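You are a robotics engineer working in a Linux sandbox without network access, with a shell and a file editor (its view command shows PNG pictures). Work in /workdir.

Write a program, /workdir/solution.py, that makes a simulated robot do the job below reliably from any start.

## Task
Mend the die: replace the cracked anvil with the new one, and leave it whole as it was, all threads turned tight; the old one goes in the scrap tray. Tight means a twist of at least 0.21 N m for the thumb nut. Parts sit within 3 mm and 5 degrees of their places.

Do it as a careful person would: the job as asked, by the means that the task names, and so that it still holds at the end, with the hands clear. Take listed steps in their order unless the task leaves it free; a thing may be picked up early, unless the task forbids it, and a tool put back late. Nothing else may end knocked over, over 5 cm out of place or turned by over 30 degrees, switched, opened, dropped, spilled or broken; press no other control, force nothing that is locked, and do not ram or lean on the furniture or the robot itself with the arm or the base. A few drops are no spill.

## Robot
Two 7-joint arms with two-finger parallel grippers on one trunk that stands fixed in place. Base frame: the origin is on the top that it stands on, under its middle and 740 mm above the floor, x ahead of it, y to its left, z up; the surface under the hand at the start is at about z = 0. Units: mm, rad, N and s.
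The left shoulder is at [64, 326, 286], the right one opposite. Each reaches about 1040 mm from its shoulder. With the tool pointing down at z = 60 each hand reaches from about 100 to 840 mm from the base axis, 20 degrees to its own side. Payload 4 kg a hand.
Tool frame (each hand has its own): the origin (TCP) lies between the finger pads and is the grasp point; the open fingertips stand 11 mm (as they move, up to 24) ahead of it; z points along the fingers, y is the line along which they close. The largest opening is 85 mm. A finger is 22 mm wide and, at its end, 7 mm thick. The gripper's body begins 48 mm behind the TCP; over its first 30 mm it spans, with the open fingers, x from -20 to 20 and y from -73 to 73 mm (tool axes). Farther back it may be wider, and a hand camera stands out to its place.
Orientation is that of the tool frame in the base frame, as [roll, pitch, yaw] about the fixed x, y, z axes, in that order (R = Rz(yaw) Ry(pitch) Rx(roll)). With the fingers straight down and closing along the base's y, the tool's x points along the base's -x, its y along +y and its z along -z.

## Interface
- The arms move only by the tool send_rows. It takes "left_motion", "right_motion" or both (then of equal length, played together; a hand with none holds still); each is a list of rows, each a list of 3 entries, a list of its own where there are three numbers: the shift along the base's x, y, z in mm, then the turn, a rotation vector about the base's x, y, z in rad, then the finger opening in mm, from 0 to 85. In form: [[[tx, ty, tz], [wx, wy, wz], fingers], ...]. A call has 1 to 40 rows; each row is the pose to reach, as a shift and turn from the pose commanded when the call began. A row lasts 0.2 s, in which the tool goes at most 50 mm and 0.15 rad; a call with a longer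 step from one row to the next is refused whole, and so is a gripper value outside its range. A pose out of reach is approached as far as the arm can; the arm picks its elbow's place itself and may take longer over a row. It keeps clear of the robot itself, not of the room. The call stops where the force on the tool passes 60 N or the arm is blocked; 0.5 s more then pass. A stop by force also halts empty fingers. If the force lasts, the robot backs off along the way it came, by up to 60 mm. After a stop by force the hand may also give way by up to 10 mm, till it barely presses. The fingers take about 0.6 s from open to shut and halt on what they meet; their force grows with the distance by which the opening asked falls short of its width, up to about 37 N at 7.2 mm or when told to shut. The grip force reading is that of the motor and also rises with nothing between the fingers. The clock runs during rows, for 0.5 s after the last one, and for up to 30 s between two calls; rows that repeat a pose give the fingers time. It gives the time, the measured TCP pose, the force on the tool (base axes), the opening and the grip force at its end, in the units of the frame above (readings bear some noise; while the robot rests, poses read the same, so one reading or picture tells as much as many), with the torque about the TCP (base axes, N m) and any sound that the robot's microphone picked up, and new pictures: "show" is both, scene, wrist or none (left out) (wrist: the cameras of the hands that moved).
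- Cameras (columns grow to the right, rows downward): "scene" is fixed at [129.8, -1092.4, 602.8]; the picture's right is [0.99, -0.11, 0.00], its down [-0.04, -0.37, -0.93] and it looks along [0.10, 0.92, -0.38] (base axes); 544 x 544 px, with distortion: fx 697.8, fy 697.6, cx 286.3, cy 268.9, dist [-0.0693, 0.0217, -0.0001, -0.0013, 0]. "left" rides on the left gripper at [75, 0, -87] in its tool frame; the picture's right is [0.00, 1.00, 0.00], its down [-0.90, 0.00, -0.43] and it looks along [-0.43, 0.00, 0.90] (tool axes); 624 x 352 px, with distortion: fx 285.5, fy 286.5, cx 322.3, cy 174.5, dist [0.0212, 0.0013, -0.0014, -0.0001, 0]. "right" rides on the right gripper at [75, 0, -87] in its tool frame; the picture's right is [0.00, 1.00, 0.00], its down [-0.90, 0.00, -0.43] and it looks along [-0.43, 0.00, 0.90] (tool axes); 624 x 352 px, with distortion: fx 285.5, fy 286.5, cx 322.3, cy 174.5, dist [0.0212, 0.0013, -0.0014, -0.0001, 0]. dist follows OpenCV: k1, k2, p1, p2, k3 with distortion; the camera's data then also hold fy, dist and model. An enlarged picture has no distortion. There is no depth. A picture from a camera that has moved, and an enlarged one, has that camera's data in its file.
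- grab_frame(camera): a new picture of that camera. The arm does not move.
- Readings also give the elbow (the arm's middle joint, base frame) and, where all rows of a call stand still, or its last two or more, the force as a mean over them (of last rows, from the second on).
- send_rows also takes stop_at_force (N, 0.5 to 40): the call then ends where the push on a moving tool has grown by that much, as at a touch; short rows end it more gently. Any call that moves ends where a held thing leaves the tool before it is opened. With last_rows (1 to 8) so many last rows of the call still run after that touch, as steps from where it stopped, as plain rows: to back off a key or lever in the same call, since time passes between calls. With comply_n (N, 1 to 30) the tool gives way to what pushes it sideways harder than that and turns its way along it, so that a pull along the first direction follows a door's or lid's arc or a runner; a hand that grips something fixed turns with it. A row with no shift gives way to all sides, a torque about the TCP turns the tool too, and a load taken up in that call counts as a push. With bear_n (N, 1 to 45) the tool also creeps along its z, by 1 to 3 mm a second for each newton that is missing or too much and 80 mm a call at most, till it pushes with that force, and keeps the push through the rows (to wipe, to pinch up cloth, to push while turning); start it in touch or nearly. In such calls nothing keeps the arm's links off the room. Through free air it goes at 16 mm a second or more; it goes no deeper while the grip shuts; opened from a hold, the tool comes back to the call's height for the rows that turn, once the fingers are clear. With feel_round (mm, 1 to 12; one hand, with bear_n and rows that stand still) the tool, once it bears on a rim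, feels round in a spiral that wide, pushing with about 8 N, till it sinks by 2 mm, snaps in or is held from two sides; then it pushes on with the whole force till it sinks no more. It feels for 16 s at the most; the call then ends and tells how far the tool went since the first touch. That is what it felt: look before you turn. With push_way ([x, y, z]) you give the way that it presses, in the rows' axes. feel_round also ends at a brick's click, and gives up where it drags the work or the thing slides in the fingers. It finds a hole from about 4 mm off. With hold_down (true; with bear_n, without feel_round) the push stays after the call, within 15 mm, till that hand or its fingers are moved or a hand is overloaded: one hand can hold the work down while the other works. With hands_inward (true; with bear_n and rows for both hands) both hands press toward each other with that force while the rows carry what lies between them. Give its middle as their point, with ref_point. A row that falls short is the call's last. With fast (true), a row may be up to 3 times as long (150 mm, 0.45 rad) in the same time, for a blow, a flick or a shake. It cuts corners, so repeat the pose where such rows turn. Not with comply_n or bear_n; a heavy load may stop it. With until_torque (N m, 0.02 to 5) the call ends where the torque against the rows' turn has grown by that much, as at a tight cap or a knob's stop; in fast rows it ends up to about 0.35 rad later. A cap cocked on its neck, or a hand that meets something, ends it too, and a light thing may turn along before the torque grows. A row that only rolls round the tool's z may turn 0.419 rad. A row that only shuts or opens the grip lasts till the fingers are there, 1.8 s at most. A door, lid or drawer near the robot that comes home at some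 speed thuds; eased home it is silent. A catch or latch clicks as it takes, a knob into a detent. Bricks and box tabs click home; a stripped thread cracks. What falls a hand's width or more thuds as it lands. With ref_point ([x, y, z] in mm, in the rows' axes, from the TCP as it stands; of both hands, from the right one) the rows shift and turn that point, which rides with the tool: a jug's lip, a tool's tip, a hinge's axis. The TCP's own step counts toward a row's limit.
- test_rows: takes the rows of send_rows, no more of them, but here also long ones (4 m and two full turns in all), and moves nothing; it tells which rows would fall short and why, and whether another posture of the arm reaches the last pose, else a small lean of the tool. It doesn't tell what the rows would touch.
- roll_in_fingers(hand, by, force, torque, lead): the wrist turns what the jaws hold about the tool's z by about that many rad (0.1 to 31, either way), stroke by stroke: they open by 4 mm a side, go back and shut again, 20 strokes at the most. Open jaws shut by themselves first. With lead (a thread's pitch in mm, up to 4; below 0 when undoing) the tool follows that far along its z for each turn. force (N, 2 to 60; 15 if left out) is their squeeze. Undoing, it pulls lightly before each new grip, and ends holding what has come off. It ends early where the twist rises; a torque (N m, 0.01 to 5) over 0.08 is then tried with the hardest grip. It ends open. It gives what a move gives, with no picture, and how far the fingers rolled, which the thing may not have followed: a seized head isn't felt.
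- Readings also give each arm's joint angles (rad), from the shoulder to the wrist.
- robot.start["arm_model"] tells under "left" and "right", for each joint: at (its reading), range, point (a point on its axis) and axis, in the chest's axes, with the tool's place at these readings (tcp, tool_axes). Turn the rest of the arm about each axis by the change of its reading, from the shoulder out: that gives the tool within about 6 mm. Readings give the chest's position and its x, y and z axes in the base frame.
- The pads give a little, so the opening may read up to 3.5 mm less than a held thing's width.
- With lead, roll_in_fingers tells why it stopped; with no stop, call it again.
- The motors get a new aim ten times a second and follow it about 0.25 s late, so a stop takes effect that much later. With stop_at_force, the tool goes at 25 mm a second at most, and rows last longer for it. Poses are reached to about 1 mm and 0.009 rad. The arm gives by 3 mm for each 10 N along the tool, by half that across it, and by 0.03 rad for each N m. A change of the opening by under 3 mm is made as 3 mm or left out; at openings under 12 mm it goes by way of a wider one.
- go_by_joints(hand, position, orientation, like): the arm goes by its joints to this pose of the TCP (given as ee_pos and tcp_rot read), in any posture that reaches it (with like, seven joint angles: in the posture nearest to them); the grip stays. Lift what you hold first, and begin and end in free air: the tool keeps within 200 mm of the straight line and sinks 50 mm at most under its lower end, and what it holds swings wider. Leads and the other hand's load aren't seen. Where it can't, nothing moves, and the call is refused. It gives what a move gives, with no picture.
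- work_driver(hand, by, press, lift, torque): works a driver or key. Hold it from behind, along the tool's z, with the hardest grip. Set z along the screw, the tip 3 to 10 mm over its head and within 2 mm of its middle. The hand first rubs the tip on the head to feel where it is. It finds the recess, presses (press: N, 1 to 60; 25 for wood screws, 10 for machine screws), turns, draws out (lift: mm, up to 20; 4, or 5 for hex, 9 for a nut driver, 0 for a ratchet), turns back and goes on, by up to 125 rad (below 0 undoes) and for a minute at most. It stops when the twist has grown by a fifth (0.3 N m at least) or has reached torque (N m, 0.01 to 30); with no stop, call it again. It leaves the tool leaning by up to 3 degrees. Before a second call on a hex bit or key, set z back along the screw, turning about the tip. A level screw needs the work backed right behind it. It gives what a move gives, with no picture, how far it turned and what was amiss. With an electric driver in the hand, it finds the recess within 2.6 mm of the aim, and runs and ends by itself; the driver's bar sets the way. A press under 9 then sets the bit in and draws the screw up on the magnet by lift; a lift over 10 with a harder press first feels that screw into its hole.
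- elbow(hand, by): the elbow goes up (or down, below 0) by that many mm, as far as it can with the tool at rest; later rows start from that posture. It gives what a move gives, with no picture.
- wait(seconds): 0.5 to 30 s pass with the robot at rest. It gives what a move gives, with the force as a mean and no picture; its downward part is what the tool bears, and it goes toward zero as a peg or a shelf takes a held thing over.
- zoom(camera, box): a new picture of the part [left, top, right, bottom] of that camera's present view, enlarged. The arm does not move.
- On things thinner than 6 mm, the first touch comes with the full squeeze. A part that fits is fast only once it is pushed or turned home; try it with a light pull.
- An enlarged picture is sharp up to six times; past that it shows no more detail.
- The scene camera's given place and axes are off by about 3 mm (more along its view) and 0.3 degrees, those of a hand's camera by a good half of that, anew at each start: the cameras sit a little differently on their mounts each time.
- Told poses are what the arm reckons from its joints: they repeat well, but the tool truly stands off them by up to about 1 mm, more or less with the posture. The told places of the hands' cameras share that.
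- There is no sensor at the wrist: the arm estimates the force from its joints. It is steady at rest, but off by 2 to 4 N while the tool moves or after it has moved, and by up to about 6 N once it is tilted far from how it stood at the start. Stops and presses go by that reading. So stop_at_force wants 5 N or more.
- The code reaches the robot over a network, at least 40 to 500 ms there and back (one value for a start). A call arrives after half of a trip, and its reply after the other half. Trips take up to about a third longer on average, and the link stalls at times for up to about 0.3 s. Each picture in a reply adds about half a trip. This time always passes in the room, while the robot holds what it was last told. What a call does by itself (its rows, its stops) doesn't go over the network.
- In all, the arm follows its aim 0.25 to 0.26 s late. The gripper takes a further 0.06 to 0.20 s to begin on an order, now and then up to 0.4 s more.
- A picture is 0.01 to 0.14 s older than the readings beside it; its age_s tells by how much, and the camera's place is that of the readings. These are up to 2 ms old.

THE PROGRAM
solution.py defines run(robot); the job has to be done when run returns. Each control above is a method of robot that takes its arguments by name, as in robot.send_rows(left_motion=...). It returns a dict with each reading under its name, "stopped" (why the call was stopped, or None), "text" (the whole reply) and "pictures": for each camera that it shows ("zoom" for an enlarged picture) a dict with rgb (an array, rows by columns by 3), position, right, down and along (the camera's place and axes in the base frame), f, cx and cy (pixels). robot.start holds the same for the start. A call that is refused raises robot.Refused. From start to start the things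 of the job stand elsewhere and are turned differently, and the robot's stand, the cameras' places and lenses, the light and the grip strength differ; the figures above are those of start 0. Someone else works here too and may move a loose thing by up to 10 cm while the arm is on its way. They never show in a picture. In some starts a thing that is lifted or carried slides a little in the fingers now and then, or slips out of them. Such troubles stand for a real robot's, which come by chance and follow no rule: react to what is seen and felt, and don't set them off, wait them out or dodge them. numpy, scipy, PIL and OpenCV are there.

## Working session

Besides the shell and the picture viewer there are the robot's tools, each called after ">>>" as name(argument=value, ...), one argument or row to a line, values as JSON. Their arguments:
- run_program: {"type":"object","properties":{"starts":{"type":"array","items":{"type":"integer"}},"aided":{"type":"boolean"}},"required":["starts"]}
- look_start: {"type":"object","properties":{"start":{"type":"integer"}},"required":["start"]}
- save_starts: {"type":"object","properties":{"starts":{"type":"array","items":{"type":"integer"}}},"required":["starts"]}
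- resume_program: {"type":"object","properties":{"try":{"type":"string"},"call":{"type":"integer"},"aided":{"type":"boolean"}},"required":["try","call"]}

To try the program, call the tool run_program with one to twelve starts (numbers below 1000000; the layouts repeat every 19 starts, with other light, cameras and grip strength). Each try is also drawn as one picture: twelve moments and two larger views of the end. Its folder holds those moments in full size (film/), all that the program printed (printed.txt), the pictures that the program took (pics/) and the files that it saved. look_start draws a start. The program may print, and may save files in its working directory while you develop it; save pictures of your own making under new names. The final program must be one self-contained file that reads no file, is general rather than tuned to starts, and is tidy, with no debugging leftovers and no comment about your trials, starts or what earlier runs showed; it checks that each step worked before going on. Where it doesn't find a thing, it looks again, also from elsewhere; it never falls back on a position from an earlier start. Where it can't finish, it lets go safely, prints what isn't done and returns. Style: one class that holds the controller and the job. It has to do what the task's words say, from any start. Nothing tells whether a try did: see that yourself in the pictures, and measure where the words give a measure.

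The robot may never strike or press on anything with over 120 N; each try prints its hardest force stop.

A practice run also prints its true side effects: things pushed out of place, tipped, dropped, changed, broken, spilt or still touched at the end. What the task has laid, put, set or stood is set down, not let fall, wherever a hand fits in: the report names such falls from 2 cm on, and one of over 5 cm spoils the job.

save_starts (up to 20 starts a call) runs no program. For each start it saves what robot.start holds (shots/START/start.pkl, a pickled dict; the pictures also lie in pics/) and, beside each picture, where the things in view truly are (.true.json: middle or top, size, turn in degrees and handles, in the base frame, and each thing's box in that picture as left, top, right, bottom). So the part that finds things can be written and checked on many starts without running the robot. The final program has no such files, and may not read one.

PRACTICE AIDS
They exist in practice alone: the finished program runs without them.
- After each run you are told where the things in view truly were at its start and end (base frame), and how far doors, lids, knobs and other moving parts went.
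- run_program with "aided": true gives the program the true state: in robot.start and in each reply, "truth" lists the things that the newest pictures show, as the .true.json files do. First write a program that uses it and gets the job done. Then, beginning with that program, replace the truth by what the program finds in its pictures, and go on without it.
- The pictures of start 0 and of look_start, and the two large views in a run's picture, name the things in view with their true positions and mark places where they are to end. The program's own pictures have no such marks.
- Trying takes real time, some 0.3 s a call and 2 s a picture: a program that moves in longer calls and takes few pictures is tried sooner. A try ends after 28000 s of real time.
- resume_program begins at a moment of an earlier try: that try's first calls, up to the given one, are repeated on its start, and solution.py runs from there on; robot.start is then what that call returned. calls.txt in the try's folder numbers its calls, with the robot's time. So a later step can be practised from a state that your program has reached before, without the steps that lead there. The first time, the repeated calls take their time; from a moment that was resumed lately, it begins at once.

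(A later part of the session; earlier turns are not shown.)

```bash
def from_polar(hand, bearing, distance, twist, pitch=0.0, roll=0.0):
    x, y = SHOULDERS[hand][:2] + distance * np.array([np.cos(bearing), np.sin(bearing)])
    return pose_at(x, y, 0, bearing + twist, pitch, PI + roll)


def lean_of(tool):
    return PI - tilt_of(tool)


def effort(hand, tool, rise=0.0):
    """How awkward a tool pose, and that much over it, is for the arm; infinite where it is out of reach."""
    span = tool[:3, 3] - WRIST_TO_TCP * tool[:3, 2] - SHOULDERS[hand]
    stretch = np.linalg.norm(span)
    bearing, _, twist, _, _ = polar(hand, tool)
    if not 262 < stretch < 726 or abs(twist) > TWIST_LIMIT or abs(bearing) > 2.6:
        return np.inf
    at_wrist = np.arccos((FOREARM ** 2 + stretch ** 2 - UPPER_ARM ** 2) / (2 * FOREARM * stretch))
    slope = np.arcsin(span[2] / stretch) - at_wrist
    forearm = np.r_[np.cos(slope) * span[:2] / np.linalg.norm(span[:2]), np.sin(slope)]
    if forearm @ tool[:3, 2] < np.cos(2.0):
        return np.inf
    cost = (max(0, stretch - 620) + max(0, 340 - stretch)) / 50 + 5 * lean_of(tool) + 0.1 * abs(twist)
    return max(cost, effort(hand, shifted(tool, rise * UP))) if rise else cost


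def resting(form, grip, width):
    """The attitude nearest to upright in which a shape that is held thus can be stood on the bench."""
    tool = np.linalg.inv(grip)
    axis = np.cross(UP, tool[:3, 2])
    for tilt in form.rests:
        turn = tilt * axis / max(np.linalg.norm(axis), 1e-9)
        attitude = standing(form, nudged(np.eye(4), np.r_[0, 0, 0, turn]))
        lowest = min(apply(attitude @ tool, hand_shape(gap).corners)[:, 2].min() for gap in (width, width + 10))
        if lean_of(attitude @ tool) < LEAN_LIMIT and lowest > 0:
            return attitude
    return None


'''+s[b:]
open('src/c_arm.py','w').write(s)
sub('g',"    return SimpleNamespace(solids=solids, cloud=np.concatenate([skin(solid, 10.0) for solid in solids]))",
"""    steps = [5.0, 8.0] * 2 + [12.0] * 5
    return SimpleNamespace(solids=solids, corners=np.concatenate(solids),
                           cloud=np.concatenate([skin(solid, step) for solid, step in zip(solids, steps)]))""")
E
cat > src/d_class.py <<'E'


# ---------------------------------------------------------------- the job

TIGHTENING_TORQUE = 0.45
ATTEMPTS = 7


def thing(name, form, seat=None):
    """Something on the bench; seat is where it belongs in the frame of the die's shoe.

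    pose is None while it is lost, and doubtful while it has not been seen from close by.
    undisturbed marks the parts that still sit on the die as they were found.
    """
    return SimpleNamespace(name=name, shape=form, seat=seat, pose=None, last_seen=np.array([400.0, 0.0, 0.0]),
                           doubtful=False, on_die=False, undisturbed=False)


class DieMender:
    """Drives the arms, keeps track of the things on the bench and does the job."""

    def __init__(self, robot):
        self.robot = robot
        self.reading = robot.start
        self.lenses = robot.start["pictures"]
        self.hand = "right"
        self.aims = {hand: self.tool(hand) for hand in SIDES}
        self.openings = dict.fromkeys(SIDES, 85)
        self.mount_errors = {}
        self.held = self.grip = self.width = None
        self.free = np.zeros(MAP_PLACES.shape[:2], bool)
        self.clutter = np.zeros(MAP_PLACES.shape[:2], np.float32)

        self.body = thing("robot", ROBOT_BODY)
        self.body.pose = np.eye(4)
        self.shoe = thing("die", SHOE)
        self.tray = thing("scrap tray", TRAY)
        self.leaflet = thing("leaflet", LEAFLET)
        self.old_anvil = thing("cracked anvil", OLD_ANVIL, pose_at(z=16))
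        self.new_anvil = thing("new anvil", NEW_ANVIL, pose_at(z=16))
        self.stripper = thing("stripper plate", STRIPPER, pose_at(z=34))
        self.punch = thing("punch plate", PUNCH, pose_at(z=56))
        self.springs = [thing(f"spring {k}", SPRING, pose_at(x, z=40)) for k, x in enumerate(PILLARS, 1)]
        self.nuts = [thing(f"thumb nut {k}", NUT, pose_at(x, z=86)) for k, x in enumerate(PILLARS, 1)]
        self.stack = [self.stripper, *self.springs, self.punch, *self.nuts]
        for part in (self.old_anvil, *self.stack):
            part.on_die = part.undisturbed = True
        self.things = [self.body, self.tray, self.shoe, self.leaflet, self.old_anvil, self.new_anvil, *self.stack]

    # ------------------------------------------------------------ controller

    @property
    def aim(self):
        """The pose last commanded to the working hand."""
        return self.aims[self.hand]

    @property
    def gap(self):
        return self.reading[f"{self.hand}_finger_gap"]

    def tool(self, hand=None):
        """The measured pose of a hand."""
        hand = hand or self.hand
        return pose_at(*self.reading[f"{hand}_ee_pos"], *self.reading[f"{hand}_tcp_rot"][::-1])

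    def command(self, control, ends_at=None, **arguments):
        """Runs a control of the robot and returns why it stopped early, if it did."""
        self.reading = getattr(self.robot, control)(**arguments)
        stopped = self.reading["stopped"]
        self.aims[self.hand] = self.tool() if stopped or ends_at is None else ends_at
        if self.held:
            self.held.pose = self.tool() @ self.grip
            if self.gap < self.width - 4.5:
                part, self.held = self.held, None
                self.lose(part)
                raise RuntimeError(f"the {part.name} slipped out of the fingers")
        return stopped

    def send(self, rows, ends_at, **options):
        return self.command("send_rows", ends_at, **{f"{self.hand}_motion": rows}, **options)

    def follow(self, waypoints, pace=35.0, **options):
        """Moves through the waypoints by at most pace mm a row; returns why it stopped, if it did."""
        poses = [self.aim]
        for waypoint in waypoints:
            start, step = poses[-1], between(poses[-1], waypoint)
            count = int(max(np.linalg.norm(step[:3]) / pace, np.linalg.norm(step[3:]) / 0.125)) + 1
            poses += [nudged(start, step * k / count) for k in range(1, count + 1)]
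        for first in range(1, len(poses), 40):
            batch = poses[first:first + 40]
            stopped = self.send(as_rows(self.aim, batch, self.openings[self.hand]), batch[-1], **options)
            if stopped:
                return stopped
        return None

    def probe(self, goal, limit, pace=5.0):
        """Goes straight to the goal unless the push grows by limit first; tells if it did."""
        start, step = self.aim, between(self.aim, goal)
        stopped = self.follow([goal], pace, stop_at_force=limit)
        if stopped and "row's line" in self.reading["text"]:
            share = between(start, self.tool())[:3] @ step[:3] / max(step[:3] @ step[:3], 1.0)
            self.aims[self.hand] = nudged(start, step * share)
        return bool(stopped)

    def slide(self, height, limit, pace=5.0):
        """Probes straight up or down by this much."""
        return self.probe(shifted(self.aim, height * UP), limit, pace)

    def set_fingers(self, opening):
        self.openings[self.hand] = min(opening, 85)
        self.follow([self.aim])

    def twist(self):
        """The tool's twist from the arm's bearing, on the side of the circle where the wrist is wound."""
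        joint = SIDES[self.hand] * self.reading[f"{self.hand}_joint angles"][6]
        twist = polar(self.hand, self.aim)[2]
        return twist if abs(twist) < TWIST_LIMIT else joint + wrap(twist - joint)

    def roll_to(self, twist, lead=0.0):
        """Rolls the upright tool to this twist, following a thread of this pitch."""
        angle = twist - self.twist()
        step = np.r_[lead * angle / (2 * PI) * UP, -angle * self.aim[:3, 2]]
        count = int(abs(angle) / 0.4) + 1
        rows = [[(step[:3] * k / count).tolist(), (step[3:] * k / count).tolist(), self.openings[self.hand]]
                for k in range(1, count + 1)]
        stopped = self.send(rows, nudged(self.aim, step))
        if stopped:
            raise RuntimeError(f"the wrist was stopped: {stopped}")

    # ------------------------------------------------------------ getting about

    def placed_things(self, ignore=()):
        return [item for item in self.things
                if item.pose is not None and item is not self.held and all(item is not other for other in ignore)]

    def die_things(self):
        return [self.shoe] + [item for item in self.things if item.on_die]

    def relief(self, margin, ignore=()):
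        """Map of how high things stand, each widened by the margin."""
        heights = self.clutter.copy()
        for item in self.placed_things(ignore):
            points = apply(item.pose, item.shape.cloud)
            col, row = np.rint(cells(points)).astype(int).clip(0, np.array(heights.shape[::-1]) - 1).T
            np.maximum.at(heights, (row, col), points[:, 2].astype(np.float32))
        return cv2.dilate(heights, disc(round(margin / CELL)))

    def safe_relief(self):
        """The relief that the hand keeps over on its way."""
        return np.maximum(self.relief(12) + 10, 38)

    def hand_cloud(self, opening=None):
        """Points all over the working hand and what it holds, in the tool frame."""
        cloud = hand_shape(round(self.gap if opening is None else opening)).cloud
        return np.r_[cloud, apply(self.grip, self.held.shape.cloud)] if self.held else cloud

    @staticmethod
    def headroom(pose, cloud, relief):
        points = apply(pose, cloud)
        return np.min(points[:, 2] - sample(relief, cells(points)))

    def route(self, goal, bulge, cloud, relief):
        """Poses that swing round the shoulder to the goal, lifted over what stands in the way."""
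        start, end = polar(self.hand, self.aim), polar(self.hand, goal)
        start[2] = self.twist()
        change = end - start
        count = int(max((apart(self.aim, goal) + 2 * abs(bulge)) / 22,
                        np.linalg.norm([change[0] + change[2], *change[3:]]) / 0.11)) + 1
        track = np.linspace(start, end, count + 1)
        track[:, 1] += bulge * np.sin(np.linspace(0, PI, count + 1))
        poses = [from_polar(self.hand, *point) for point in track]
        lowest = maximum_filter1d([-self.headroom(pose, cloud, relief) for pose in poses], 3)
        lowest[[0, -1]] = np.maximum(lowest[[0, -1]], [self.aim[2, 3], goal[2, 3]])
        return [shifted(pose, height * UP) for pose, height in zip(poses, taut(lowest))]

    def travel(self, goal, opening=85):
        """Goes through free air to the goal, or as low over it as is clear; tells if there was a way."""
        opening = 0 if self.held else opening
        cloud = np.r_[self.hand_cloud(), self.hand_cloud(None if self.held else opening)]
        relief = self.safe_relief()
        routes = []
        for bulge in (0, -60, 60, -130, 130, -220, 220) if apart(self.aim, goal) > 60 else (0,):
            poses = self.route(goal, bulge, cloud, relief)
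            if all(effort(self.hand, pose) < np.inf for pose in poses[2:] + poses[-1:]):
                routes.append((max(pose[2, 3] for pose in poses) + abs(bulge) / 2, poses))
        for _, poses in sorted(routes, key=lambda entry: entry[0]):
            rows = as_rows(self.aim, poses[:-1:max(3, len(poses) // 12)] + poses[-1:], opening)
            if "fall short" not in self.robot.test_rows(**{f"{self.hand}_motion": rows})["text"]:
                self.openings[self.hand] = opening
                stopped = self.follow(poses + poses[-1:])
                if stopped:
                    raise RuntimeError(f"the arm was stopped on its way: {stopped}")
                return True
        return False

    def go_over(self, goal, height, opening=85):
        if goal is None or not self.travel(shifted(goal, height * UP), opening):
            raise RuntimeError("no clear way for the arm")

    def withdraw(self):
        """Takes the working hand up and out to its own side."""
        for distance in (390, 330, 450):
            if self.travel(shifted(from_polar(self.hand, -0.5 * SIDES[self.hand], distance, 0), 440 * UP)):
                return
        raise RuntimeError("no clear way for the arm")

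    def use(self, hand):
        """Makes this the working hand, with the other one out of its way."""
        if hand != self.hand:
            self.withdraw()
            self.hand = hand
        if hand not in self.mount_errors and self.shoe.pose is not None:
            self.calibrate()

    def nearest_hand(self, *places):
        """The hand that works most easily over these places."""
        def strain(hand):
            distances = [np.linalg.norm(place[:2] - SHOULDERS[hand][:2]) for place in places]
            return np.maximum(0, np.abs(np.subtract(distances, 470)) - 130).sum() + 15 * (hand != self.hand)
        return min(SIDES, key=strain)

    # ------------------------------------------------------------ looking

    def look(self, item=None):
        """A picture from the working hand, enlarged on the item if one is given."""
        lens = as_view(self.lenses[self.hand])
        frame = np.array(lens.rgb.shape[1::-1])
        low, high = np.zeros(2), frame
        if item:
            pixels = project(lens, apply(item.pose, item.shape.corners), self.tool() @ CAMERA_IN_TOOL)
            low, high = (pixels.min(0) - 30).clip(0, frame), (pixels.max(0) + 30).clip(0, frame)
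            size = frame * np.clip(max((high - low) / frame), 0.33, 1.0)
            low = ((low + high - size) / 2).clip(0, frame - size)
            high = low + size
        box = [int(value) for value in (*low, *high)]
        view = as_view(self.robot.zoom(camera=self.hand, box=box)["pictures"]["zoom"])
        view.camera = nudged(view.camera, self.mount_errors.get(self.hand, np.zeros(6)), view.camera[:3, :3])
        view.fine = view.rgb.astype(np.float32)
        view.colours = colour_masks(view.rgb)
        view.colours["floor"] &= item is None
        border = 1.8 * pixels_per_mm(view, self.tool()[:3, 3])
        view.fingers = grown(silhouette(view, hand_shape(round(self.gap)).solids[:4], self.tool()), border)
        view.covered = view.fingers.copy()
        if self.held:
            view.covered |= grown(silhouette(view, self.held.shape.solids, self.held.pose), 2 * border)
        return view

    def peer(self, point, distance, twist, pitch=0.0):
        """Points the camera at a place from about this distance, twist and pitch; tells if it could."""
        bearing = polar(self.hand, pose_at(*point, roll=PI))[0]
        cloud, relief = self.hand_cloud(85), self.safe_relief()
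        options = []
        for turn, tip, farther, ahead in itertools.product(
                (0, -0.4, 0.4, -0.9, 0.9, -1.6, 1.6), (0, -0.25, 0.25, -0.55, 0.55), (0, -25, 50), (0, -40, 40)):
            target = apply(CAMERA_IN_TOOL, [0, ahead, distance + farther])
            tool = pose_at(*point, bearing + twist + turn, pitch + tip, PI) @ pose_at(*-target)
            cost = effort(self.hand, tool) / 4 + abs(turn) + 4 * abs(tip) + abs(farther) / 40 + abs(ahead) / 60
            if cost < np.inf:
                options.append((cost, tool))
        options.sort(key=lambda option: option[0])
        clear = (tool for _, tool in options if self.headroom(tool, cloud, relief) > -15)
        return any(self.travel(tool) for tool in itertools.islice(clear, 8))

    def look_around(self, point, distance, item=None):
        """Pictures of a place from all sides that the arm can get to."""
        twists = np.array([2.3, 0.8, -0.8, -2.3]) * (1 if self.twist() > 0 else -1)
        views = [self.look(item) for twist in twists if self.peer(point, distance, twist)]
        if not views:
            raise RuntimeError("no way to get a look")
        return views

    def hidden_in(self, view, ignore=()):
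        """The pixels that show the hand or known things."""
        known = np.zeros_like(view.covered)
        for item in self.placed_things(ignore):
            known |= silhouette(view, item.shape.solids, item.pose)
        return view.covered | grown(known, 3)

    def evidence(self, view, item):
        """How each pixel speaks for showing this thing: from 1 for its colour to -1 for the bench."""
        shade, own = view.colours["shade"], view.colours[item.shape.colour]
        weights = np.where(view.colours["bench"], np.where(shade < 0.6, -0.4, -1.0), 0.3)
        blind = view.covered | view.colours["floor"]
        for other in self.placed_things([item]):
            known = grown(silhouette(view, other.shape.solids, other.pose), 3)
            weights[known] = -0.3
            if other is self.shoe and item is self.new_anvil and known.any():
                blind |= known & (shade < 1.25 * np.median(shade[known]))
            elif other is self.body or other is self.leaflet or other.shape.colour == item.shape.colour:
                blind |= known
        return np.where(blind, 0, np.where(own, 1, weights)).astype(np.float32)

    def candidates(self, item, views, attitudes=(np.eye(4),), heights=(0,)):
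        """(score, pose) pairs, best first, for where a thing may be in the views."""
        evidence = [self.evidence(view, item) for view in views]
        relief, found = self.relief(2, [item]), []
        for fit, pose in match_silhouette(views, evidence, item.shape, attitudes, heights):
            middle = apply(pose, item.shape.middle)
            lowest = apply(pose, item.shape.corners)[:, 2].min()
            afloat = min(abs(lowest), abs(self.headroom(pose, item.shape.cloud, relief)), 8) * (len(attitudes) > 1)
            fit -= 0.015 * afloat + 0.2 * (sample(self.clutter, cells(middle[None]))[0] > 0)
            if fit > 0.45:
                found.append((fit - np.linalg.norm((middle - item.last_seen)[:2]) / 2500, pose))
        return sorted(found, key=lambda entry: -entry[0])

    def fallen_candidates(self, part, views):
        """The candidates for a part that may lie any way up, on the bench or on the die."""
        heights = {0, TRAY_FLOOR, POCKET_RIM} | {round(item.seat[2, 3] + item.shape.height)
                                                 for item in self.die_things()[1:] if item is not part}
        return self.candidates(part, views, part.shape.attitudes, sorted(heights))

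    def spot(self, item, views):
        """Places a lost thing roughly where the views show it; tells if they do."""
        found = self.candidates(item, views) if item.seat is None else self.fallen_candidates(item, views)
        if found and item is self.shoe:
            reference = next((part.pose for part in self.stack if part.on_die), found[0][1])
            self.place_die(min((found[0][1] @ pose_at(yaw=turn) for turn in (0, PI)),
                               key=lambda pose: abs(wrap(yaw_of(pose) - yaw_of(reference)))))
        elif found:
            item.pose, item.doubtful = found[0][1], True
        return bool(found)

    def match(self, views, items, spread, axes=np.eye(3)):
        """Fits the items, as one body, to the edges: the share that matches, their motion and the camera's.

        spread is the likely error along and about the axes, and may go on with that of the camera.
        """
        points = np.concatenate([apply(item.pose, item.shape.rim_points) for item in items])
        ways = np.concatenate([item.shape.rim_ways @ item.pose[:3, :3].T for item in items])
        frame = pose_at(*points.mean(0))
        frame[:3, :3] = axes
        spread = np.pad(np.array(spread, float), (0, 12 - len(spread)))

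        def motion(state):
            return nudged(frame, state[:6], axes) @ np.linalg.inv(frame)

        def attempt(state):
            moved, seen, rims = apply(motion(state), points), [], []
            for view in views:
                mask = view.fingers if items[0] is self.held else view.covered
                shows = ~sample(np.pad(mask[4:-4, 4:-4], 4, constant_values=True), project(view, moved), True)
                for item in self.placed_things(items):
                    shows &= ~blocked(moved, view.camera[:3, 3], item.shape, item.pose)
                for item in items:
                    shows &= ~blocked(moved, view.camera[:3, 3], item.shape, motion(state) @ item.pose)
                if shows.sum() >= 20:
                    seen.append(view)
                    rims.append((points[shows], ways[shows]))
            return match_edges(seen, rims, frame, spread, state) if seen else (state, 0.0)

        stride = np.r_[np.full(3, 5.0), np.full(3, 7 / np.linalg.norm(points - points.mean(0), axis=1).max())]
        counts = np.floor(2 * spread[:6] / stride).astype(int)
        starts = sorted(itertools.product(*(range(-n, n + 1) for n in counts)), key=np.linalg.norm)
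        state, share = np.zeros(12), 0.0
        for start in starts[:80]:
            state, share = max((state, share), attempt(np.r_[start * stride, np.zeros(6)]), key=lambda r: r[1])
            if share > 0.85:
                break
        state, share = attempt(state)
        return share, motion(state), state[6:]

    def measure(self, views, part, spread, axes=np.eye(3)):
        """Corrects the pose of a part from its edges; tells if they matched."""
        share, motion, _ = self.match(views, [part], spread, axes)
        if share > 0.55:
            part.pose = motion @ part.pose
        return share > 0.55

    def measure_die(self, views, spread=(6, 6, 0.3, 0, 0, 0.04)):
        """Corrects the pose of the die, and returns the error of the camera's mount."""
        items = [self.shoe] + [item for item in self.things if item.undisturbed]
        share, motion, mount_error = self.match(views, items, spread)
        if share < 0.55:
            raise RuntimeError("the die is not where it was")
        for item in self.die_things():
            item.pose = motion @ item.pose
        return mount_error

    def measure_grip(self):
        """Finds how the held part sits between the fingers; tells if it could be made out."""
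        part, views, axes = self.held, [self.look(self.held)], self.tool()[:3, :3]
        firm = self.match(views, [part], (2, 0.4, 0.15, 0, 0.002, 0), axes)
        slid = self.match(views, [part], (5, 0.4, 5, 0, 0.15, 0), axes)
        share, motion, _ = firm if firm[0] > slid[0] - 0.1 else slid
        if share < 0.55:
            self.set_fingers(0)
            return False
        part.pose = motion @ part.pose
        self.grip = np.linalg.inv(self.tool()) @ part.pose
        return True

    def place_die(self, pose):
        self.shoe.pose = pose
        for part in self.die_things()[1:]:
            part.pose = pose @ part.seat

    def calibrate(self):
        """Finds how the camera sits on the working hand from views of the die from all sides."""
        views = self.look_around(apply(self.shoe.pose, [0, 0, 55]), 220, self.shoe)
        self.measure_die(views[:1], (8, 8, 1.5, 0, 0, 0.05))
        self.measure_die(views, (3, 3, 1.5, 0, 0, 0.02))
        for item in self.die_things()[::-1]:
            item.pose = shifted(item.pose, -self.shoe.pose[2, 3] * UP)
        self.mount_errors[self.hand] = self.measure_die(views, (3, 3, 0, 0, 0, 0.02, 2, 2, 2, 0.004, 0.004, 0.004))

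    def map_bench(self, views):
        """Notes where the bench is bare, and how high the unknown things on it may stand."""
        def seen(masks, height=0.0):
            return np.any([on_map(view, mask, height) for view, mask in zip(views, masks)], axis=0)

        other = [opened(~view.colours["bench"] & ~self.hidden_in(view)) for view in views]
        green = [view.colours["bench"] & ~view.covered for view in views]
        bare = seen(green)
        taken = opened(seen(other) & ~bare)
        self.free = (self.free | bare) & ~taken
        self.clutter[bare] = 0
        if len(views) > 1:
            taken = opened(taken & ~seen([view.colours["floor"] for view in views]))
            for height in (16, 35, 70, 110, 280):
                self.clutter[taken] = height
                taken &= ~seen(green, height)

    def overview(self, ahead):
        """Pictures of the whole bench from both hands, held high and this far ahead."""
        views = []
        for self.hand in SIDES:
            self.openings[self.hand] = 85
            self.follow([shifted(self.aim, max(0, 420 - self.aim[2, 3]) * UP)])
        for self.hand in sorted(SIDES, key=lambda hand: SIDES[hand] * self.tool(hand)[1, 3]):
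            side = SIDES[self.hand]
            tool = pose_at(ahead, -300 * side, 460, -side * PI / 2, 0, PI)
            bearing, _, twist, _, _ = polar(self.hand, tool)
            self.command("go_by_joints", hand=self.hand, position=tool[:3, 3].tolist(),
                         orientation=[PI, 0, -side * PI / 2],
                         like=[side * bearing, 0.3, 0, 1.3, 0, 1.6, side * twist])
        for self.hand in SIDES:
            for shift in (250, -250):
                views.append(self.look())
                self.follow([shifted(self.aim, [0, shift * SIDES[self.hand], 0])])
        return views

    def survey(self):
        """Finds the tray, the die, the leaflet and the new anvil, and maps the bench."""
        views = []
        for ahead in (450, 580, 330):
            views += self.overview(ahead)
            self.tray.pose = self.leaflet.pose = self.new_anvil.pose = None
            self.spot(self.tray, views)
            plates = self.candidates(self.punch, views, heights=self.punch.seat[2, 3:])
            if plates:
                self.place_die(plates[0][1] @ np.linalg.inv(self.punch.seat))
                if self.spot(self.leaflet, views) and (np.linalg.inv(self.leaflet.pose) @ self.shoe.pose)[1, 3] > 0:
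                    self.leaflet.pose = self.leaflet.pose @ pose_at(yaw=PI)
                self.new_anvil.pose = next((pose for _, pose in self.candidates(self.new_anvil, views)), None)
            if all(item.pose is not None for item in self.things):
                break
        if self.shoe.pose is None:
            raise RuntimeError("the die is not to be seen")
        self.map_bench(views)
        first = self.nearest_hand(*(nut.pose[:3, 3] for nut in self.nuts))
        self.hand, = set(SIDES) - {first}
        self.use(first)

    @staticmethod
    def lose(item):
        item.last_seen, item.pose = apply(item.pose, item.shape.middle), None
        item.on_die = item.undisturbed = False

    def is_gone(self, item, views):
        """Whether the views show bare bench where a thing should be."""
        pixels = np.concatenate([
            view.colours["bench"][silhouette(view, item.shape.solids, item.pose) & ~self.hidden_in(view, [item])]
            for view in views])
        return len(pixels) > 100 and pixels.mean() > (0.7 if item is self.new_anvil else 0.4)

    def take_stock(self, place, distance=340):
        """Looks over the bench round a place, finds again what has moved or fallen there and maps it anew."""
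        views = self.look_around(np.r_[place[:2], 0], distance)
        for item in self.placed_things([self.body]):
            if not item.on_die and self.is_gone(item, views):
                self.lose(item)
        for item in self.things:
            if item.pose is None:
                self.spot(item, views)
        self.map_bench(views)

    def find(self, item):
        """Makes sure that a thing has a place, by looking for it in a widening round if it is lost."""
        for offset, distance in [((0, 0), 340), ((0, 0), 480)] + [(step, 420) for step in ring(220, corners=6)]:
            place = item.last_seen[:2] + offset
            if item.pose is None and np.linalg.norm(place - (450, 0)) < 600:
                self.use(self.nearest_hand(place))
                with contextlib.suppress(RuntimeError):
                    self.take_stock(place, distance)
        if item.pose is None:
            raise RuntimeError(f"the {item.name} is not to be found")

    def examine(self, part, tool):
        """Looks from close by, with the hand turned as in this pose, where exactly an upright part is."""
        if not self.peer(apply(part.pose, [0, 0, part.shape.height]), 185, *polar(self.hand, tool)[2:4]):
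            raise RuntimeError(f"no way to look at the {part.name}")
        if part.on_die:
            self.measure_die([self.look(self.shoe)])
        else:
            spread = (5, 5, 0.3, 0, 0, 0 if part.shape.round else 0.1)
            part.doubtful = not self.measure([self.look(part)], part, spread)

    def inspect(self, part):
        """Finds exactly how a doubtful part lies, whichever way up, from close views all round it."""
        if not part.doubtful:
            return
        expected = part.pose
        part.last_seen = apply(part.pose, part.shape.middle)
        self.use(self.nearest_hand(part.last_seen))
        views = self.look_around(part.last_seen, 210, part)
        trials = []
        for score, pose in self.fallen_candidates(part, views)[:10] + [(0.2, expected)]:
            part.pose = tidied(part.shape, pose)
            share, motion, _ = self.match(views, [part], (2, 2, 2, 0.04, 0.04, 0.04))
            trials.append((score + max(0, share - 0.4), motion @ part.pose if share > 0.55 else part.pose))
        score, pose = max(trials, key=lambda trial: trial[0])
        part.pose = tidied(part.shape, pose)
        if score < 0.4:
            self.lose(part)
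            raise RuntimeError(f"the {part.name} is not where it was")
        offset = np.linalg.inv(self.shoe.pose @ part.seat) @ part.pose
        part.doubtful = False
        part.on_die = bool(apart(offset, np.eye(4)) < 2.5 and tilt_of(offset) < 0.08
                           and (part.shape.round or abs(np.sin(yaw_of(offset))) < 0.06)
                           and -2.5 < offset[2, 3] < self.guided_length(part) - 2)

    # ------------------------------------------------------------ choosing poses

    def guided_length(self, part):
        """How far the part slides along the pillars, or into the pocket, on its way to its seat."""
        if part is self.old_anvil or part is self.new_anvil:
            return POCKET_RIM - part.seat[2, 3]
        return STUD_TOP - part.seat[2, 3] - (16 if part is self.punch else 0)

    def over_its_seat(self, part):
        """How high a part on the die stands over its seat."""
        return part.pose[2, 3] - (self.shoe.pose @ part.seat)[2, 3]

    def cheapest(self, options, cloud, relief):
        """Of (cost, tool pose) pairs, the cheapest that the arm reaches and that is clear."""
        for cost, tool in sorted((option for option in options if option[0] < np.inf), key=lambda o: o[0]):
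            if self.headroom(tool, cloud, relief) > -0.5:
                return cost, tool
        return np.inf, None

    def at_seat(self, part, hand, grip, width, relief):
        """The cost and the best tool pose for putting a part that is held thus on its seat."""
        options = []
        for turn in np.arange(16) * PI / 8 if part.shape.round else (0, PI):
            tool = self.shoe.pose @ part.seat @ pose_at(yaw=turn) @ np.linalg.inv(grip)
            reversed_plate = turn > 0 and (part is self.stripper or part is self.punch)
            twisting = abs(polar(hand, tool)[2] - polar(hand, part.pose @ np.linalg.inv(grip))[2])
            cost = effort(hand, tool, self.guided_length(part) + 15) + 4 * reversed_plate + 0.2 * twisting
            options.append((cost, tool))
        return self.cheapest(options, hand_shape(round(width) + 10).cloud, relief - 3 * (part is self.held))

    def at_tray(self, part, hand, grip, width, relief):
        """The cost and the best tool pose for setting a part that is held thus down in the tray."""
        options = []
        for turn, pitch in itertools.product(np.arange(16) * PI / 8, np.arange(-6, 7) * 0.15):
            tool = pose_at(yaw=yaw_of(self.tray.pose) + turn, pitch=pitch, roll=PI)
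            for along in (0, -18, 18):
                place = apply(self.tray.pose @ pose_at(yaw=turn), [along, 0, TRAY_FLOOR])
                pose = pose_at(*place) @ standing(part.shape, tool @ grip) @ np.linalg.inv(grip)
                options.append((effort(hand, pose, 45) + 4 * abs(pitch) + abs(along) / 20, pose))
        cloud = np.r_[hand_shape(round(width) + 10).cloud, apply(grip, part.shape.cloud)]
        return self.cheapest(options, cloud, cv2.dilate(relief, disc(3)))

    def held_at(self, onward):
        """The tool pose that takes the held part to the place that onward plans for, or None."""
        return onward(self.held, self.hand, self.grip, self.width, self.relief(4))[1]

    def grasps(self, part, onward, hands):
        """Ways to take a part, best first; the direct ones can take it on to where onward plans for."""
        relief = self.relief(4, [part])
        rise = self.guided_length(part) + 15 if part.on_die else 45
        options = []
        for hold in part.shape.holds:
            tool, grip = part.pose @ hold.tool, np.linalg.inv(hold.tool)
            if lean_of(tool) > LEAN_LIMIT or part.on_die and not hold.square:
                continue
            costs = {hand: effort(hand, tool, rise) for hand in hands}
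            if min(costs.values()) == np.inf or any(
                    self.headroom(tool, hand_shape(round(hold.width) + extra).cloud, relief) < -0.3 for extra in (0, 10)):
                continue
            attitude = resting(part.shape, grip, round(hold.width))
            detour = np.inf if attitude is None else 7 * bool(onward) + 6 * tilt_of(attitude)
            for hand, cost in costs.items():
                further = np.inf
                if onward and hold.square and cost < np.inf:
                    further = onward(part, hand, grip, hold.width, relief)[0] / 2
                cost += hold.cost + min(further, detour) + 2.5 * (hand != self.hand)
                cost += 0.05 * abs(polar(hand, tool)[2] - self.twist())
                if cost < np.inf:
                    options.append(SimpleNamespace(cost=cost, hand=hand, hold=hold, direct=further < detour))
        return sorted(options, key=lambda option: option.cost)

    def free_spots(self, attitude, goal):
        """Poses for the held part on bare bench within reach of the goal, best first."""
        part = self.held
        bare = cv2.medianBlur((self.free & (self.relief(2) == 0)).view(np.uint8), 5)
        room = cv2.distanceTransform(bare, cv2.DIST_L2, 5) * CELL
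        places = MAP_PLACES[::6, ::6][room[::6, ::6] > 35]
        cost = np.linalg.norm(places - part.pose[:2, 3], axis=1) + np.linalg.norm(places - goal[:2], axis=1) / 2
        for hand in {self.hand, self.nearest_hand(goal)}:
            cost += 4 * np.maximum(0, np.abs(np.linalg.norm(places - SHOULDERS[hand][:2], axis=1) - 470) - 140)
        loose = self.relief(part.shape.corners[:, 1].max() + 10, self.die_things()) > 0
        way = part.pose[:2, 3] + np.linspace(0.2, 0.9, 8)[:, None, None] * (places - part.pose[:2, 3])
        cost += 25 * sample(loose, cells(way)).sum(0)
        outline = part.shape.cloud[::len(part.shape.cloud) // 60]
        options = []
        for turn in np.arange(-3, 5) * PI / 4:
            pose = pose_at(yaw=yaw_of(self.aim) - yaw_of(attitude @ np.linalg.inv(self.grip)) + turn) @ attitude
            space = sample(room, cells(places[:, None] + apply(pose, outline)[:, :2])).min(1)
            price = cost + 20 * abs(turn) - 2 * np.minimum(space, 55)
            options += [(price[k], k, pose) for k in np.flatnonzero(space > 26)]
        cloud, relief = hand_shape(round(self.width) + 10).cloud, self.relief(14)
        spots = []
        for price, k, pose in sorted(options, key=lambda option: option[0]):
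            pose = shifted(pose, np.r_[places[k], 0])
            tool = pose @ np.linalg.inv(self.grip)
            strain = effort(self.hand, tool, 45) - 5 * lean_of(tool)
            if strain < np.inf and abs(polar(self.hand, tool)[2]) < 2.4 and self.headroom(tool, cloud, relief) > -4:
                spots.append((price + 40 * strain, pose))
                if len(spots) > 200:
                    break
        return [pose for _, pose in sorted(spots, key=lambda spot: spot[0])]

    # ------------------------------------------------------------ handling parts

    def close_on(self, part, width):
        self.set_fingers(0)
        if abs(self.gap - width) > 3.5:
            part.doubtful = not part.undisturbed
            raise RuntimeError(f"the fingers did not close on the {part.name}")

    def reach_for(self, part, tool, width):
        """Brings the open fingers in around a part; tells if the arm has a way there."""
        above = tool @ pose_at(z=-30)
        if not self.travel(above, width + 10):
            return False
        if self.aim[2, 3] > above[2, 3] + 1 and self.probe(above, 10) or self.probe(tool, 10):
            if np.linalg.norm(between(self.tool(), tool)[:3]) > 3:
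                part.doubtful = not part.undisturbed
                raise RuntimeError(f"the fingers met something on the way to the {part.name}")
        return True

    def back_off(self):
        """Opens the fingers a little and draws the hand back."""
        self.held = None
        if self.gap > 3:
            self.set_fingers(self.gap + (0 if self.openings[self.hand] else 10))
        self.probe(self.aim @ pose_at(z=-30), 20)

    def lift(self):
        """Raises the held part straight up, clear of what is under it or goes through it."""
        sunk = -self.headroom(self.held.pose, self.held.shape.cloud, self.relief(2))
        if self.slide(max(15, sunk + 6), 30):
            raise RuntimeError(f"the {self.held.name} sticks")

    def pick(self, part, onward=None):
        """Takes a part off the bench or the die; tells if the grip suits where it is to go on to."""
        choices = self.grasps(part, onward, SIDES)
        if choices:
            self.use(choices[0].hand)
            if part.on_die or self.stands(part):
                self.examine(part, part.pose @ choices[0].hold.tool)
        if part.doubtful:
            raise RuntimeError(f"the {part.name} is not where it was")
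        if part.on_die and part.shape is NUT:
            tool, width, direct = self.unscrew(part), NUT_WIDTH, False
        else:
            for choice in self.grasps(part, onward, [self.hand])[:15]:
                tool, width, direct = part.pose @ choice.hold.tool, choice.hold.width, choice.direct
                if self.reach_for(part, tool, width):
                    break
            else:
                raise RuntimeError(f"no hand can get at the {part.name}")
            self.close_on(part, width)
        self.held, self.width, self.grip = part, width, np.linalg.inv(tool) @ part.pose
        self.grip[[0, 2], 3] = (np.linalg.inv(self.tool()) @ part.pose)[[0, 2], 3]
        self.lift()
        part.on_die = part.undisturbed = False
        return direct

    @staticmethod
    def stands(part):
        """Whether a part is upright on the bench."""
        return tilt_of(part.pose) < 0.02 and abs(part.pose[2, 3]) < 2

    def set_down(self, tool):
        """Lowers the held part until it stands and lets go; tells if that was near this tool pose."""
        self.probe(shifted(tool, 7 * UP), 8)
        for _ in range(3):
            touched = self.slide(tool[2, 3] - 10 - self.aim[2, 3], 6, pace=2)
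            if self.tool()[2, 3] < tool[2, 3] + 3:
                break
        if not touched or self.tool()[2, 3] > tool[2, 3] + 4:
            self.lift()
            return False
        self.back_off()
        return True

    def put_aside(self, goal):
        """Stands the held part on a bare spot of the bench, as near to upright as the grip allows."""
        part = self.held
        for _ in range(6):
            attitude = resting(part.shape, self.grip, round(self.width))
            if attitude is None:
                attitude = standing(part.shape, pose_at(roll=PI) @ self.grip)
            for pose in self.free_spots(attitude, goal)[:1]:
                if self.travel(shifted(pose @ np.linalg.inv(self.grip), 40 * UP)):
                    self.map_bench([self.look()])
                    if sample(self.free, cells(apply(pose, part.shape.cloud))).mean() > 0.97:
                        if tilt_of(pose) < 0.02:
                            self.measure_grip()
                        if self.set_down(pose @ np.linalg.inv(self.grip)):
                            part.pose, part.doubtful = pose, tilt_of(pose) > 0.02
                            if not part.doubtful:
                                self.examine(part, self.aim)
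                            return
                self.free &= np.linalg.norm(MAP_PLACES - pose[:2, 3], axis=-1) > 40
        raise RuntimeError(f"no free spot for the {part.name}")

    def locate(self, part):
        """Makes sure that it is known exactly how a part lies."""
        self.find(self.shoe)
        self.find(part)
        self.inspect(part)

    def fetch(self, part, onward, goal):
        """Gets a part into a hand that can take it to its goal, by way of the bench if need be."""
        for _ in range(6):
            if self.pick(part, onward):
                return
            self.put_aside(goal)
            self.locate(part)
        raise RuntimeError(f"the {part.name} can't be brought within reach")

    def grip_nut(self, nut, twist):
        """Brings the open fingers down around a nut on its stud, and returns the tool pose."""
        yaw = polar(self.hand, nut.pose)[0] + twist
        tool = pose_at(*nut.pose[:3, 3], yaw, roll=PI) @ pose_at(z=-3.2 - fingertips(NUT_WIDTH))
        if not self.reach_for(nut, tool, NUT_WIDTH):
            raise RuntimeError(f"no hand can get at the {nut.name}")
        return tool

    def stroke(self, nut, angle):
        """Takes a new grip on a nut and turns it by this angle, up its stud if that is positive."""
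        if self.openings[self.hand] == 0:
            self.set_fingers(NUT_WIDTH + 10)
            self.roll_to(-angle / 2)
        self.close_on(nut, NUT_WIDTH)
        self.roll_to(angle / 2, THREAD_PITCH)
        rise = min(angle * THREAD_PITCH / (2 * PI), THREAD_LENGTH - self.over_its_seat(nut))
        nut.pose = shifted(nut.pose, rise * UP)

    def unscrew(self, nut):
        """Turns a nut off its stud, stroke by stroke; ends holding it and returns the tool pose."""
        self.grip_nut(nut, -STROKE_LIMIT)
        nut.undisturbed = False
        for _ in range(16):
            self.stroke(nut, 2 * STROKE_LIMIT)
            if self.over_its_seat(nut) > THREAD_LENGTH - 0.01:
                start, before = self.aim, self.tool()[2, 3]
                self.slide(4, 12, pace=1)
                if self.tool()[2, 3] > before + 2.5:
                    nut.pose = shifted(nut.pose, (self.tool()[2, 3] - before) * UP)
                    return self.aim
                self.follow([start], 2)
        raise RuntimeError(f"the {nut.name} does not come off")

    def insert(self, part, rest):
        """Lowers the held part into the pocket or over the pillars, till it stands this high over its seat."""
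        entry = self.guided_length(part)
        self.go_over(self.held_at(self.at_seat), entry + 12)
        tool = self.held_at(self.at_seat) if self.measure_grip() else None
        if tool is None:
            raise RuntimeError(f"the {part.name} sits badly in the fingers")
        self.follow([shifted(tool, (entry + 10) * UP), shifted(tool, (entry + 4) * UP)], 6)
        self.slide(-9, 6, pace=2)
        for _ in range(3):
            height = self.over_its_seat(part)
            if height > rest + 9 and entry - height > 3:
                self.slide(rest + 7 - height, 12, pace=4)
            if not self.slide(rest - 5 - self.over_its_seat(part), 7, pace=2) and self.over_its_seat(part) < rest - 4:
                break
            if self.over_its_seat(part) > rest + 2:
                self.send([[[0, 0, 0], [0, 0, 0], 0]] * 2, None, bear_n=8, feel_round=4)
            if self.over_its_seat(part) < rest + 2:
                return
        raise RuntimeError(f"the {part.name} does not go onto its seat")

    def check_seated(self, part, rest):
        """Looks whether a part stands this high over its seat."""
        seated = shifted(self.shoe.pose @ part.seat, rest * UP)
        part.pose, part.on_die = seated, True
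        if not self.peer(apply(seated, [0, 0, part.shape.height]), 190, *polar(self.hand, self.aim)[2:4]):
            raise RuntimeError(f"no way to look at the {part.name}")
        matched = self.measure([self.look(part)], part, (1.5, 1.5, 1, 0, 0, 0 if part.shape.round else 0.01))
        if not matched or np.linalg.norm(between(seated, part.pose)[:3]) > 3:
            part.doubtful = True
            raise RuntimeError(f"the {part.name} does not seem to be on its seat")
        part.pose = seated

    # ------------------------------------------------------------ the steps of the job

    def take_off(self, part):
        for _ in range(6):
            self.locate(part)
            if not part.on_die and self.stands(part):
                return
            self.pick(part)
            self.put_aside(self.shoe.pose[:3, 3])
        raise RuntimeError(f"the {part.name} can't be stood on the bench")

    def scrap(self, part):
        self.find(self.tray)
        self.locate(part)
        if not self.in_tray(part):
            self.fetch(part, self.at_tray, self.tray.pose[:3, 3])
            for _ in range(3):
                self.go_over(self.held_at(self.at_tray), 38)
                before = self.tray.pose
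                self.lose(self.tray)
                if not self.spot(self.tray, [self.look()]):
                    raise RuntimeError("the scrap tray is not where it was")
                if apart(before, self.tray.pose) < 12:
                    break
            self.measure_grip()
            self.go_over(self.held_at(self.at_tray), 38)
            if not self.set_down(self.held_at(self.at_tray)):
                raise RuntimeError(f"the {part.name} did not touch down in the tray")
            self.lose(part)
            if not (self.peer(self.tray.pose[:3, 3], 260, *polar(self.hand, self.aim)[2:4])
                    and self.spot(part, [self.look()]) and self.in_tray(part)):
                raise RuntimeError(f"the {part.name} is not to be seen in the tray")

    def in_tray(self, part):
        x, y, z = apply(np.linalg.inv(self.tray.pose) @ part.pose, part.shape.middle)
        return abs(x) < 48 and abs(y) < 40 and z < 32

    def put_on(self, part):
        rest = THREAD_LENGTH if part.shape is NUT else 0.0
        self.locate(part)
        if not (part.on_die and self.over_its_seat(part) < rest + 2.5):
            self.fetch(part, self.at_seat, self.shoe.pose[:3, 3])
            self.insert(part, rest)
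            self.back_off()
            self.check_seated(part, rest)

    def approach_nut(self, nut, twist):
        """Brings the better hand down around a nut on its stud, after a fresh look at the die."""
        self.use(self.nearest_hand(nut.pose[:3, 3]))
        self.examine(nut, from_polar(self.hand, 0, 400, twist))
        self.grip_nut(nut, twist)

    def run_down(self, nut):
        """Screws a nut down to just over the plate; to tighten one alone would tip the stack."""
        angle = (self.over_its_seat(nut) - 0.6) * 2 * PI / THREAD_PITCH
        strokes = int(np.ceil(angle / (2 * STROKE_LIMIT)))
        if strokes > 0:
            self.approach_nut(nut, angle / strokes / 2)
            for _ in range(strokes):
                self.stroke(nut, -angle / strokes)
            self.back_off()

    def tighten(self):
        """Tightens the nuts in turn, till one of them no longer gives after the other has taken the torque."""
        was_tight = False
        for nut in self.nuts[::-1] * 8:
            self.approach_nut(nut, 0)
            stopped = self.command("roll_in_fingers", hand=self.hand, by=5, force=30, lead=THREAD_PITCH,
                                   torque=TIGHTENING_TORQUE)
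            tight, rolled = "torque asked" in (stopped or ""), abs(self.reading["fingers rolled"])
            self.back_off()
            nut.pose = self.shoe.pose @ nut.seat
            if was_tight and tight and rolled < 0.7:
                return
            was_tight = tight
        raise RuntimeError("the nuts do not get tight")

    def check_die(self):
        for part in (self.punch, *self.nuts):
            self.check_seated(part, 0.0)

    def regroup(self):
        """After a setback, frees the hand and looks at what has changed around it."""
        place = self.aim[:3, 3]
        if self.held and not self.held.on_die:
            self.lift()
            self.put_aside(place)
        else:
            self.back_off()
        if self.shoe.pose is not None:
            self.take_stock(place)

    def persist(self, step, *parts):
        """Does a step, trying again after setbacks; tells if it got done."""
        for attempt in range(ATTEMPTS):
            try:
                if attempt:
                    self.regroup()
                step(*parts)
                return True
            except (RuntimeError, self.robot.Refused) as trouble:
                print(f"Setback: {trouble}.")
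        return False

    def stand_clear(self):
        """Sets down what the hand may still hold, and takes the hand away."""
        with contextlib.suppress(RuntimeError, self.robot.Refused):
            if self.held:
                self.slide(-self.held.pose[2, 3] - 10, 8, pace=3)
                self.back_off()
        with contextlib.suppress(RuntimeError, self.robot.Refused):
            self.withdraw()

    def mend(self):
        steps = [("find the things", self.survey)]
        steps += [(f"take off the {part.name}", self.take_off, part) for part in reversed(self.stack)]
        steps += [("scrap the cracked anvil", self.scrap, self.old_anvil)]
        for part in (self.new_anvil, *self.stack):
            steps += [(f"put on the {part.name}", self.put_on, part)]
            steps += [(f"run down the {part.name}", self.run_down, part)] if part.shape is NUT else []
        steps += [("tighten the nuts", self.tighten), ("check the die", self.check_die)]
        while steps and self.persist(*steps[0][1:]):
            steps.pop(0)
        self.stand_clear()
        print("Not done: " + ", ".join(step[0] for step in steps) + "." if steps else "The die is mended.")


def run(robot):
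    DieMender(robot).mend()
E
python - <<'E'
exec(open('/workdir/dev/ed.py').read())
sub('g',"import itertools\n","import contextlib\nimport itertools\n")
sub('v','''def grown(mask, by):
    disc = cv2.getStructuringElement(cv2.MORPH_ELLIPSE, (2 * int(by) + 1,) * 2)
    return cv2.dilate(mask.astype(np.uint8), disc) > 0
''','''def disc(radius):
    return cv2.getStructuringElement(cv2.MORPH_ELLIPSE, (2 * int(radius) + 1,) * 2)


def grown(mask, by):
    return cv2.dilate(mask.astype(np.uint8), disc(by)) > 0
''')
sub('v','''def project(view, points, camera=None):''','''def as_view(picture):
    camera = np.eye(4)
    camera[:3] = np.array([picture[key] for key in ("right", "down", "along", "position")]).T
    return SimpleNamespace(rgb=picture["rgb"], camera=camera, f=picture["f"],
                           centre=np.array([picture["cx"], picture["cy"]]))


def project(view, points, camera=None):''')
E
cat > src/z_dev.py <<'E'


# ======================= DEV ONLY
import traceback, pickle, time, builtins, os, json, random, glob
CFG = json.load(open("/workdir/dev/cfg.json"))
LOG = open("log.txt", "w")
def log(*a):
    LOG.write(" ".join(np.array2string(np.round(x, 1) + 0.0, separator=",", max_line_width=300, suppress_small=True).replace(" ", "").replace(".,", ",").replace(".]", "]") if isinstance(x, np.ndarray) else (f"{x:.2f}" if isinstance(x, float) else str(x)) for x in a) + "\n"); LOG.flush()
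def brief(p):
    return None if p is None else np.r_[p[:3, 3], np.degrees([yaw_of(p), min(tilt_of(p), 999) if p[2, 2] > -0.5 or abs(p[2, 3]) < 0 else tilt_of(p)])]
def mid(item, p=None):
    p = item.pose if p is None else p
    return None if p is None else np.r_[apply(p, item.shape.middle), np.degrees([yaw_of(p), tilt_of(p)])]
class Spy:
    def __init__(s, robot):
        s.r = robot; s.start = robot.start; s.Refused = robot.Refused; s.n = 0; s.truth = None; s.t = 0
    def __getattr__(s, name):
        def call(**k):
            s.n += 1
            try: r = getattr(s.r, name)(**k)
            except s.Refused as e:
                log("REFUSED", name, e); raise
            if r.get("truth"): s.truth = r["truth"]
            s.t = r.get("time_s", s.t)
            if name == "test_rows" and "fall short" in r["text"]: log("#", s.n, "test_rows:", r["text"][:160].replace("\n", " "))
            return r
        return call
FIELDS = "lenses hand aims openings mount_errors grip width free clutter".split()
class Dev(DieMender):
    pics = 0; drop_at = None; stepno = 0; skip = 0; drops = 0; quiet = False
    def command(self, control, ends_at=None, **k):
        key = self.hand + "_motion"
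        if control == "send_rows" and self.held and self.drop_at is not None and "bear_n" not in k:
            n = max(0, int((self.drop_at - self.robot.t) / 0.2))
            if n < len(k[key]):
                rows = [list(r) for r in k[key][:n + 3]]
                for r in rows[n:]: r[2] = self.width + 6
                self.drop_at = None; self.drops += 1; log("CHAOS drop", self.held.name, mid(self.held))
                self.robot.send_rows(**{key: rows + rows[-1:]})
                self.command("send_rows", None, **{key: [[[0, 0, 0], [0, 0, 0], 0]]})
                return "chaos"
        try:
            return super().command(control, ends_at, **k)
        finally:
            r, h = self.reading, self.hand
            extra = [l[:120] for l in r["text"].split("\n") if not l.startswith(("left", "right", "chest", "time_s"))]
            extra = ["TOUCH" if "force on the tool changed" in l else l for l in extra]
            log("#", self.robot.n, f"t{r['time_s']:.0f}", h[0], control[:4].replace("send", ""), len(k.get(key, [])), k.get("stop_at_force", ""), np.r_[self.tool()[:3, 3], np.degrees([yaw_of(self.tool()), lean_of(self.tool())])], "F", np.array(r[h + "_ft_force"]), "g", round(self.gap, 1), *extra)
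    def lift(self):
        if CFG.get("chaos") and self.reading[self.hand + "_finger_gap"] > 3 and self.lifted != (self.stepno, self.held.name):
            self.lifted = (self.stepno, self.held.name); self.drop_at = None
            if self.rng.random() < CFG["chaos"] and any(w in self.held.name for w in CFG.get("only", [""])):
                self.drop_at = self.robot.t + self.rng.uniform(*CFG.get("when", (1.5, 6)))
        super().lift()
    lifted = None
    def back_off(self):
        self.drop_at = None; super().back_off()
    def look(self, item=None):
        v = super().look(item); Dev.pics += 1; v.id = Dev.pics
        pickle.dump(dict(rgb=v.rgb, camera=v.camera, f=v.f, centre=v.centre, tool=self.tool(), gap=self.gap, zoomed=item is not None, held=self.held and self.held.name, truth=self.robot.truth, poses={t.name: t.pose for t in self.things}, on_die=[t.name for t in self.things if t.on_die]), open(f"v{v.id:03d}.pkl", "wb"))
        return v
    def true_of(self, item):
        key = {"die": "die shoe", "new anvil": "anvil", "leaflet": "die leaflet"}.get(item.name, item.name.rstrip(" 12").replace("spring", "die spring"))
        c = [t for t in self.robot.truth or [] if t["name"] == key and "tilt" in t]
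        at = item.last_seen if item.pose is None else item.pose[:3, 3]
        c.sort(key=lambda t: np.hypot(*(np.array(t["centre"][:2]) - at[:2])))
        return "".join(f"true[{','.join(str(int(x)) for x in (*t['centre'], t['yaw'], t['tilt']))}]" for t in c[:1])
    def draw(self, v, items, motion, text):
        im = v.rgb.copy(); im[v.fingers] //= 2
        for it in items:
            if it.pose is None: continue
            cs, _ = cv2.findContours(silhouette(v, it.shape.solids, motion @ it.pose).astype(np.uint8), cv2.RETR_EXTERNAL, cv2.CHAIN_APPROX_SIMPLE)
            cv2.drawContours(im, cs, -1, (0, 255, 255), 1)
            if it.shape.rim_points is not None:
                for u, w in project(v, apply(motion @ it.pose, it.shape.rim_points)):
                    if 0 <= u < im.shape[1] - 1 and 0 <= w < im.shape[0] - 1: cv2.circle(im, (int(round(u * 8)), int(round(w * 8))), 8, (255, 0, 255), -1, shift=3)
        cv2.putText(im, f"{v.id} {items[0].name} {text}", (4, 14), 0, 0.5, (255, 255, 255))
        cv2.imwrite(f"m{v.id:03d}.jpg", im[..., ::-1])
    def match(self, views, items, spread, axes=np.eye(3)):
        share, motion, mount = super().match(views, items, spread, axes)
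        if self.quiet: self.notes.append(f"{share:.2f}/{np.degrees(tilt_of(items[0].pose)):.0f}")
        else:
            log("MEAS", [v.id for v in views], items[0].name, float(share), mid(items[0], motion @ items[0].pose), self.true_of(items[0]), *(("mount", mount[:3], np.degrees(mount[3:]) * 10) if mount.any() else ()))
            self.draw(views[-1], items, motion, f"{share:.2f}")
        return share, motion, mount
    def measure_grip(self):
        g = self.grip; ok = super().measure_grip(); log("GRIP", self.held.name, ok, self.grip[:3, 3] - g[:3, 3], float(np.degrees(pitch_of(self.grip) - pitch_of(g)))); return ok
    def candidates(self, item, views, *a, **k):
        t0 = time.process_time(); f = super().candidates(item, views, *a, **k); self.views = views
        log("CAND", [v.id for v in views], item.name, *[x for s, p in f[:1] for x in (float(s), mid(item, p))], [f"{s:.2f}/{np.degrees(tilt_of(p)):.0f}" for s, p in f[1:5]], self.true_of(item), f"{time.process_time()-t0:.0f}s")
        return f
    def spot(self, item, views):
        ok = super().spot(item, views)
        for v in views: self.draw(v, [item], np.eye(4), "spot")
        return ok
    def inspect(self, part):
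        if not part.doubtful: return
        self.use(self.nearest_hand(part.pose[:3, 3])); self.quiet = True; self.notes = []; self.views = []
        try: super().inspect(part)
        finally:
            self.quiet = False; log("INSP", part.name, mid(part), self.true_of(part), "on_die" * part.on_die, *self.notes)
            for v in self.views: self.draw(v, [part], np.eye(4), "inspect")
    def grasps(self, part, onward, hands):
        t0 = time.process_time(); g = super().grasps(part, onward, hands)
        log("GRASP", part.name, len(g), *[x for o in g[:1] for x in (o.hand, float(o.cost), o.hold.width, "direct" * bool(o.direct), "lean", round(np.degrees(lean_of(part.pose @ o.hold.tool))), "swing", round(np.degrees(lean_of(o.hold.tool))))], f"{time.process_time()-t0:.0f}s"); return g
    def persist(self, step, *parts):
        self.stepno += 1
        if self.stepno < self.skip: return True
        log("STEP", self.stepno, step.__name__, *[p.name for p in parts], "#", self.robot.n, f"t{self.robot.t:.0f}")
        st = {k: getattr(self, k) for k in FIELDS}; st["things"] = [{k: v for k, v in vars(t).items() if k != "shape"} for t in self.things]
        st["clutter"] = self.clutter.astype(np.uint16); st["n"] = self.robot.n; st["lenses"] = {h: self.lenses[h] for h in SIDES}
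        import gzip; pickle.dump(st, gzip.open(f"st{self.stepno:02d}.pkl", "wb"))
        if self.stepno > CFG.get("last", 99): return False
        return super().persist(step, *parts)
def print(*a):
    log("PRINT", *a)
    if not str(a[0]).startswith("Setback"): builtins.print(str(a[0])[:300])
def run(robot):
    spy = Spy(robot); st = None
    if CFG.get("resume"):
        import gzip; r, k = CFG["resume"]; st = pickle.load(gzip.open(f"/workdir/runs/{r}/st{k:02d}.pkl"))
        spy.start = dict(robot.start, pictures=st["lenses"]); spy.n = st["n"]; spy.t = robot.start["time_s"]
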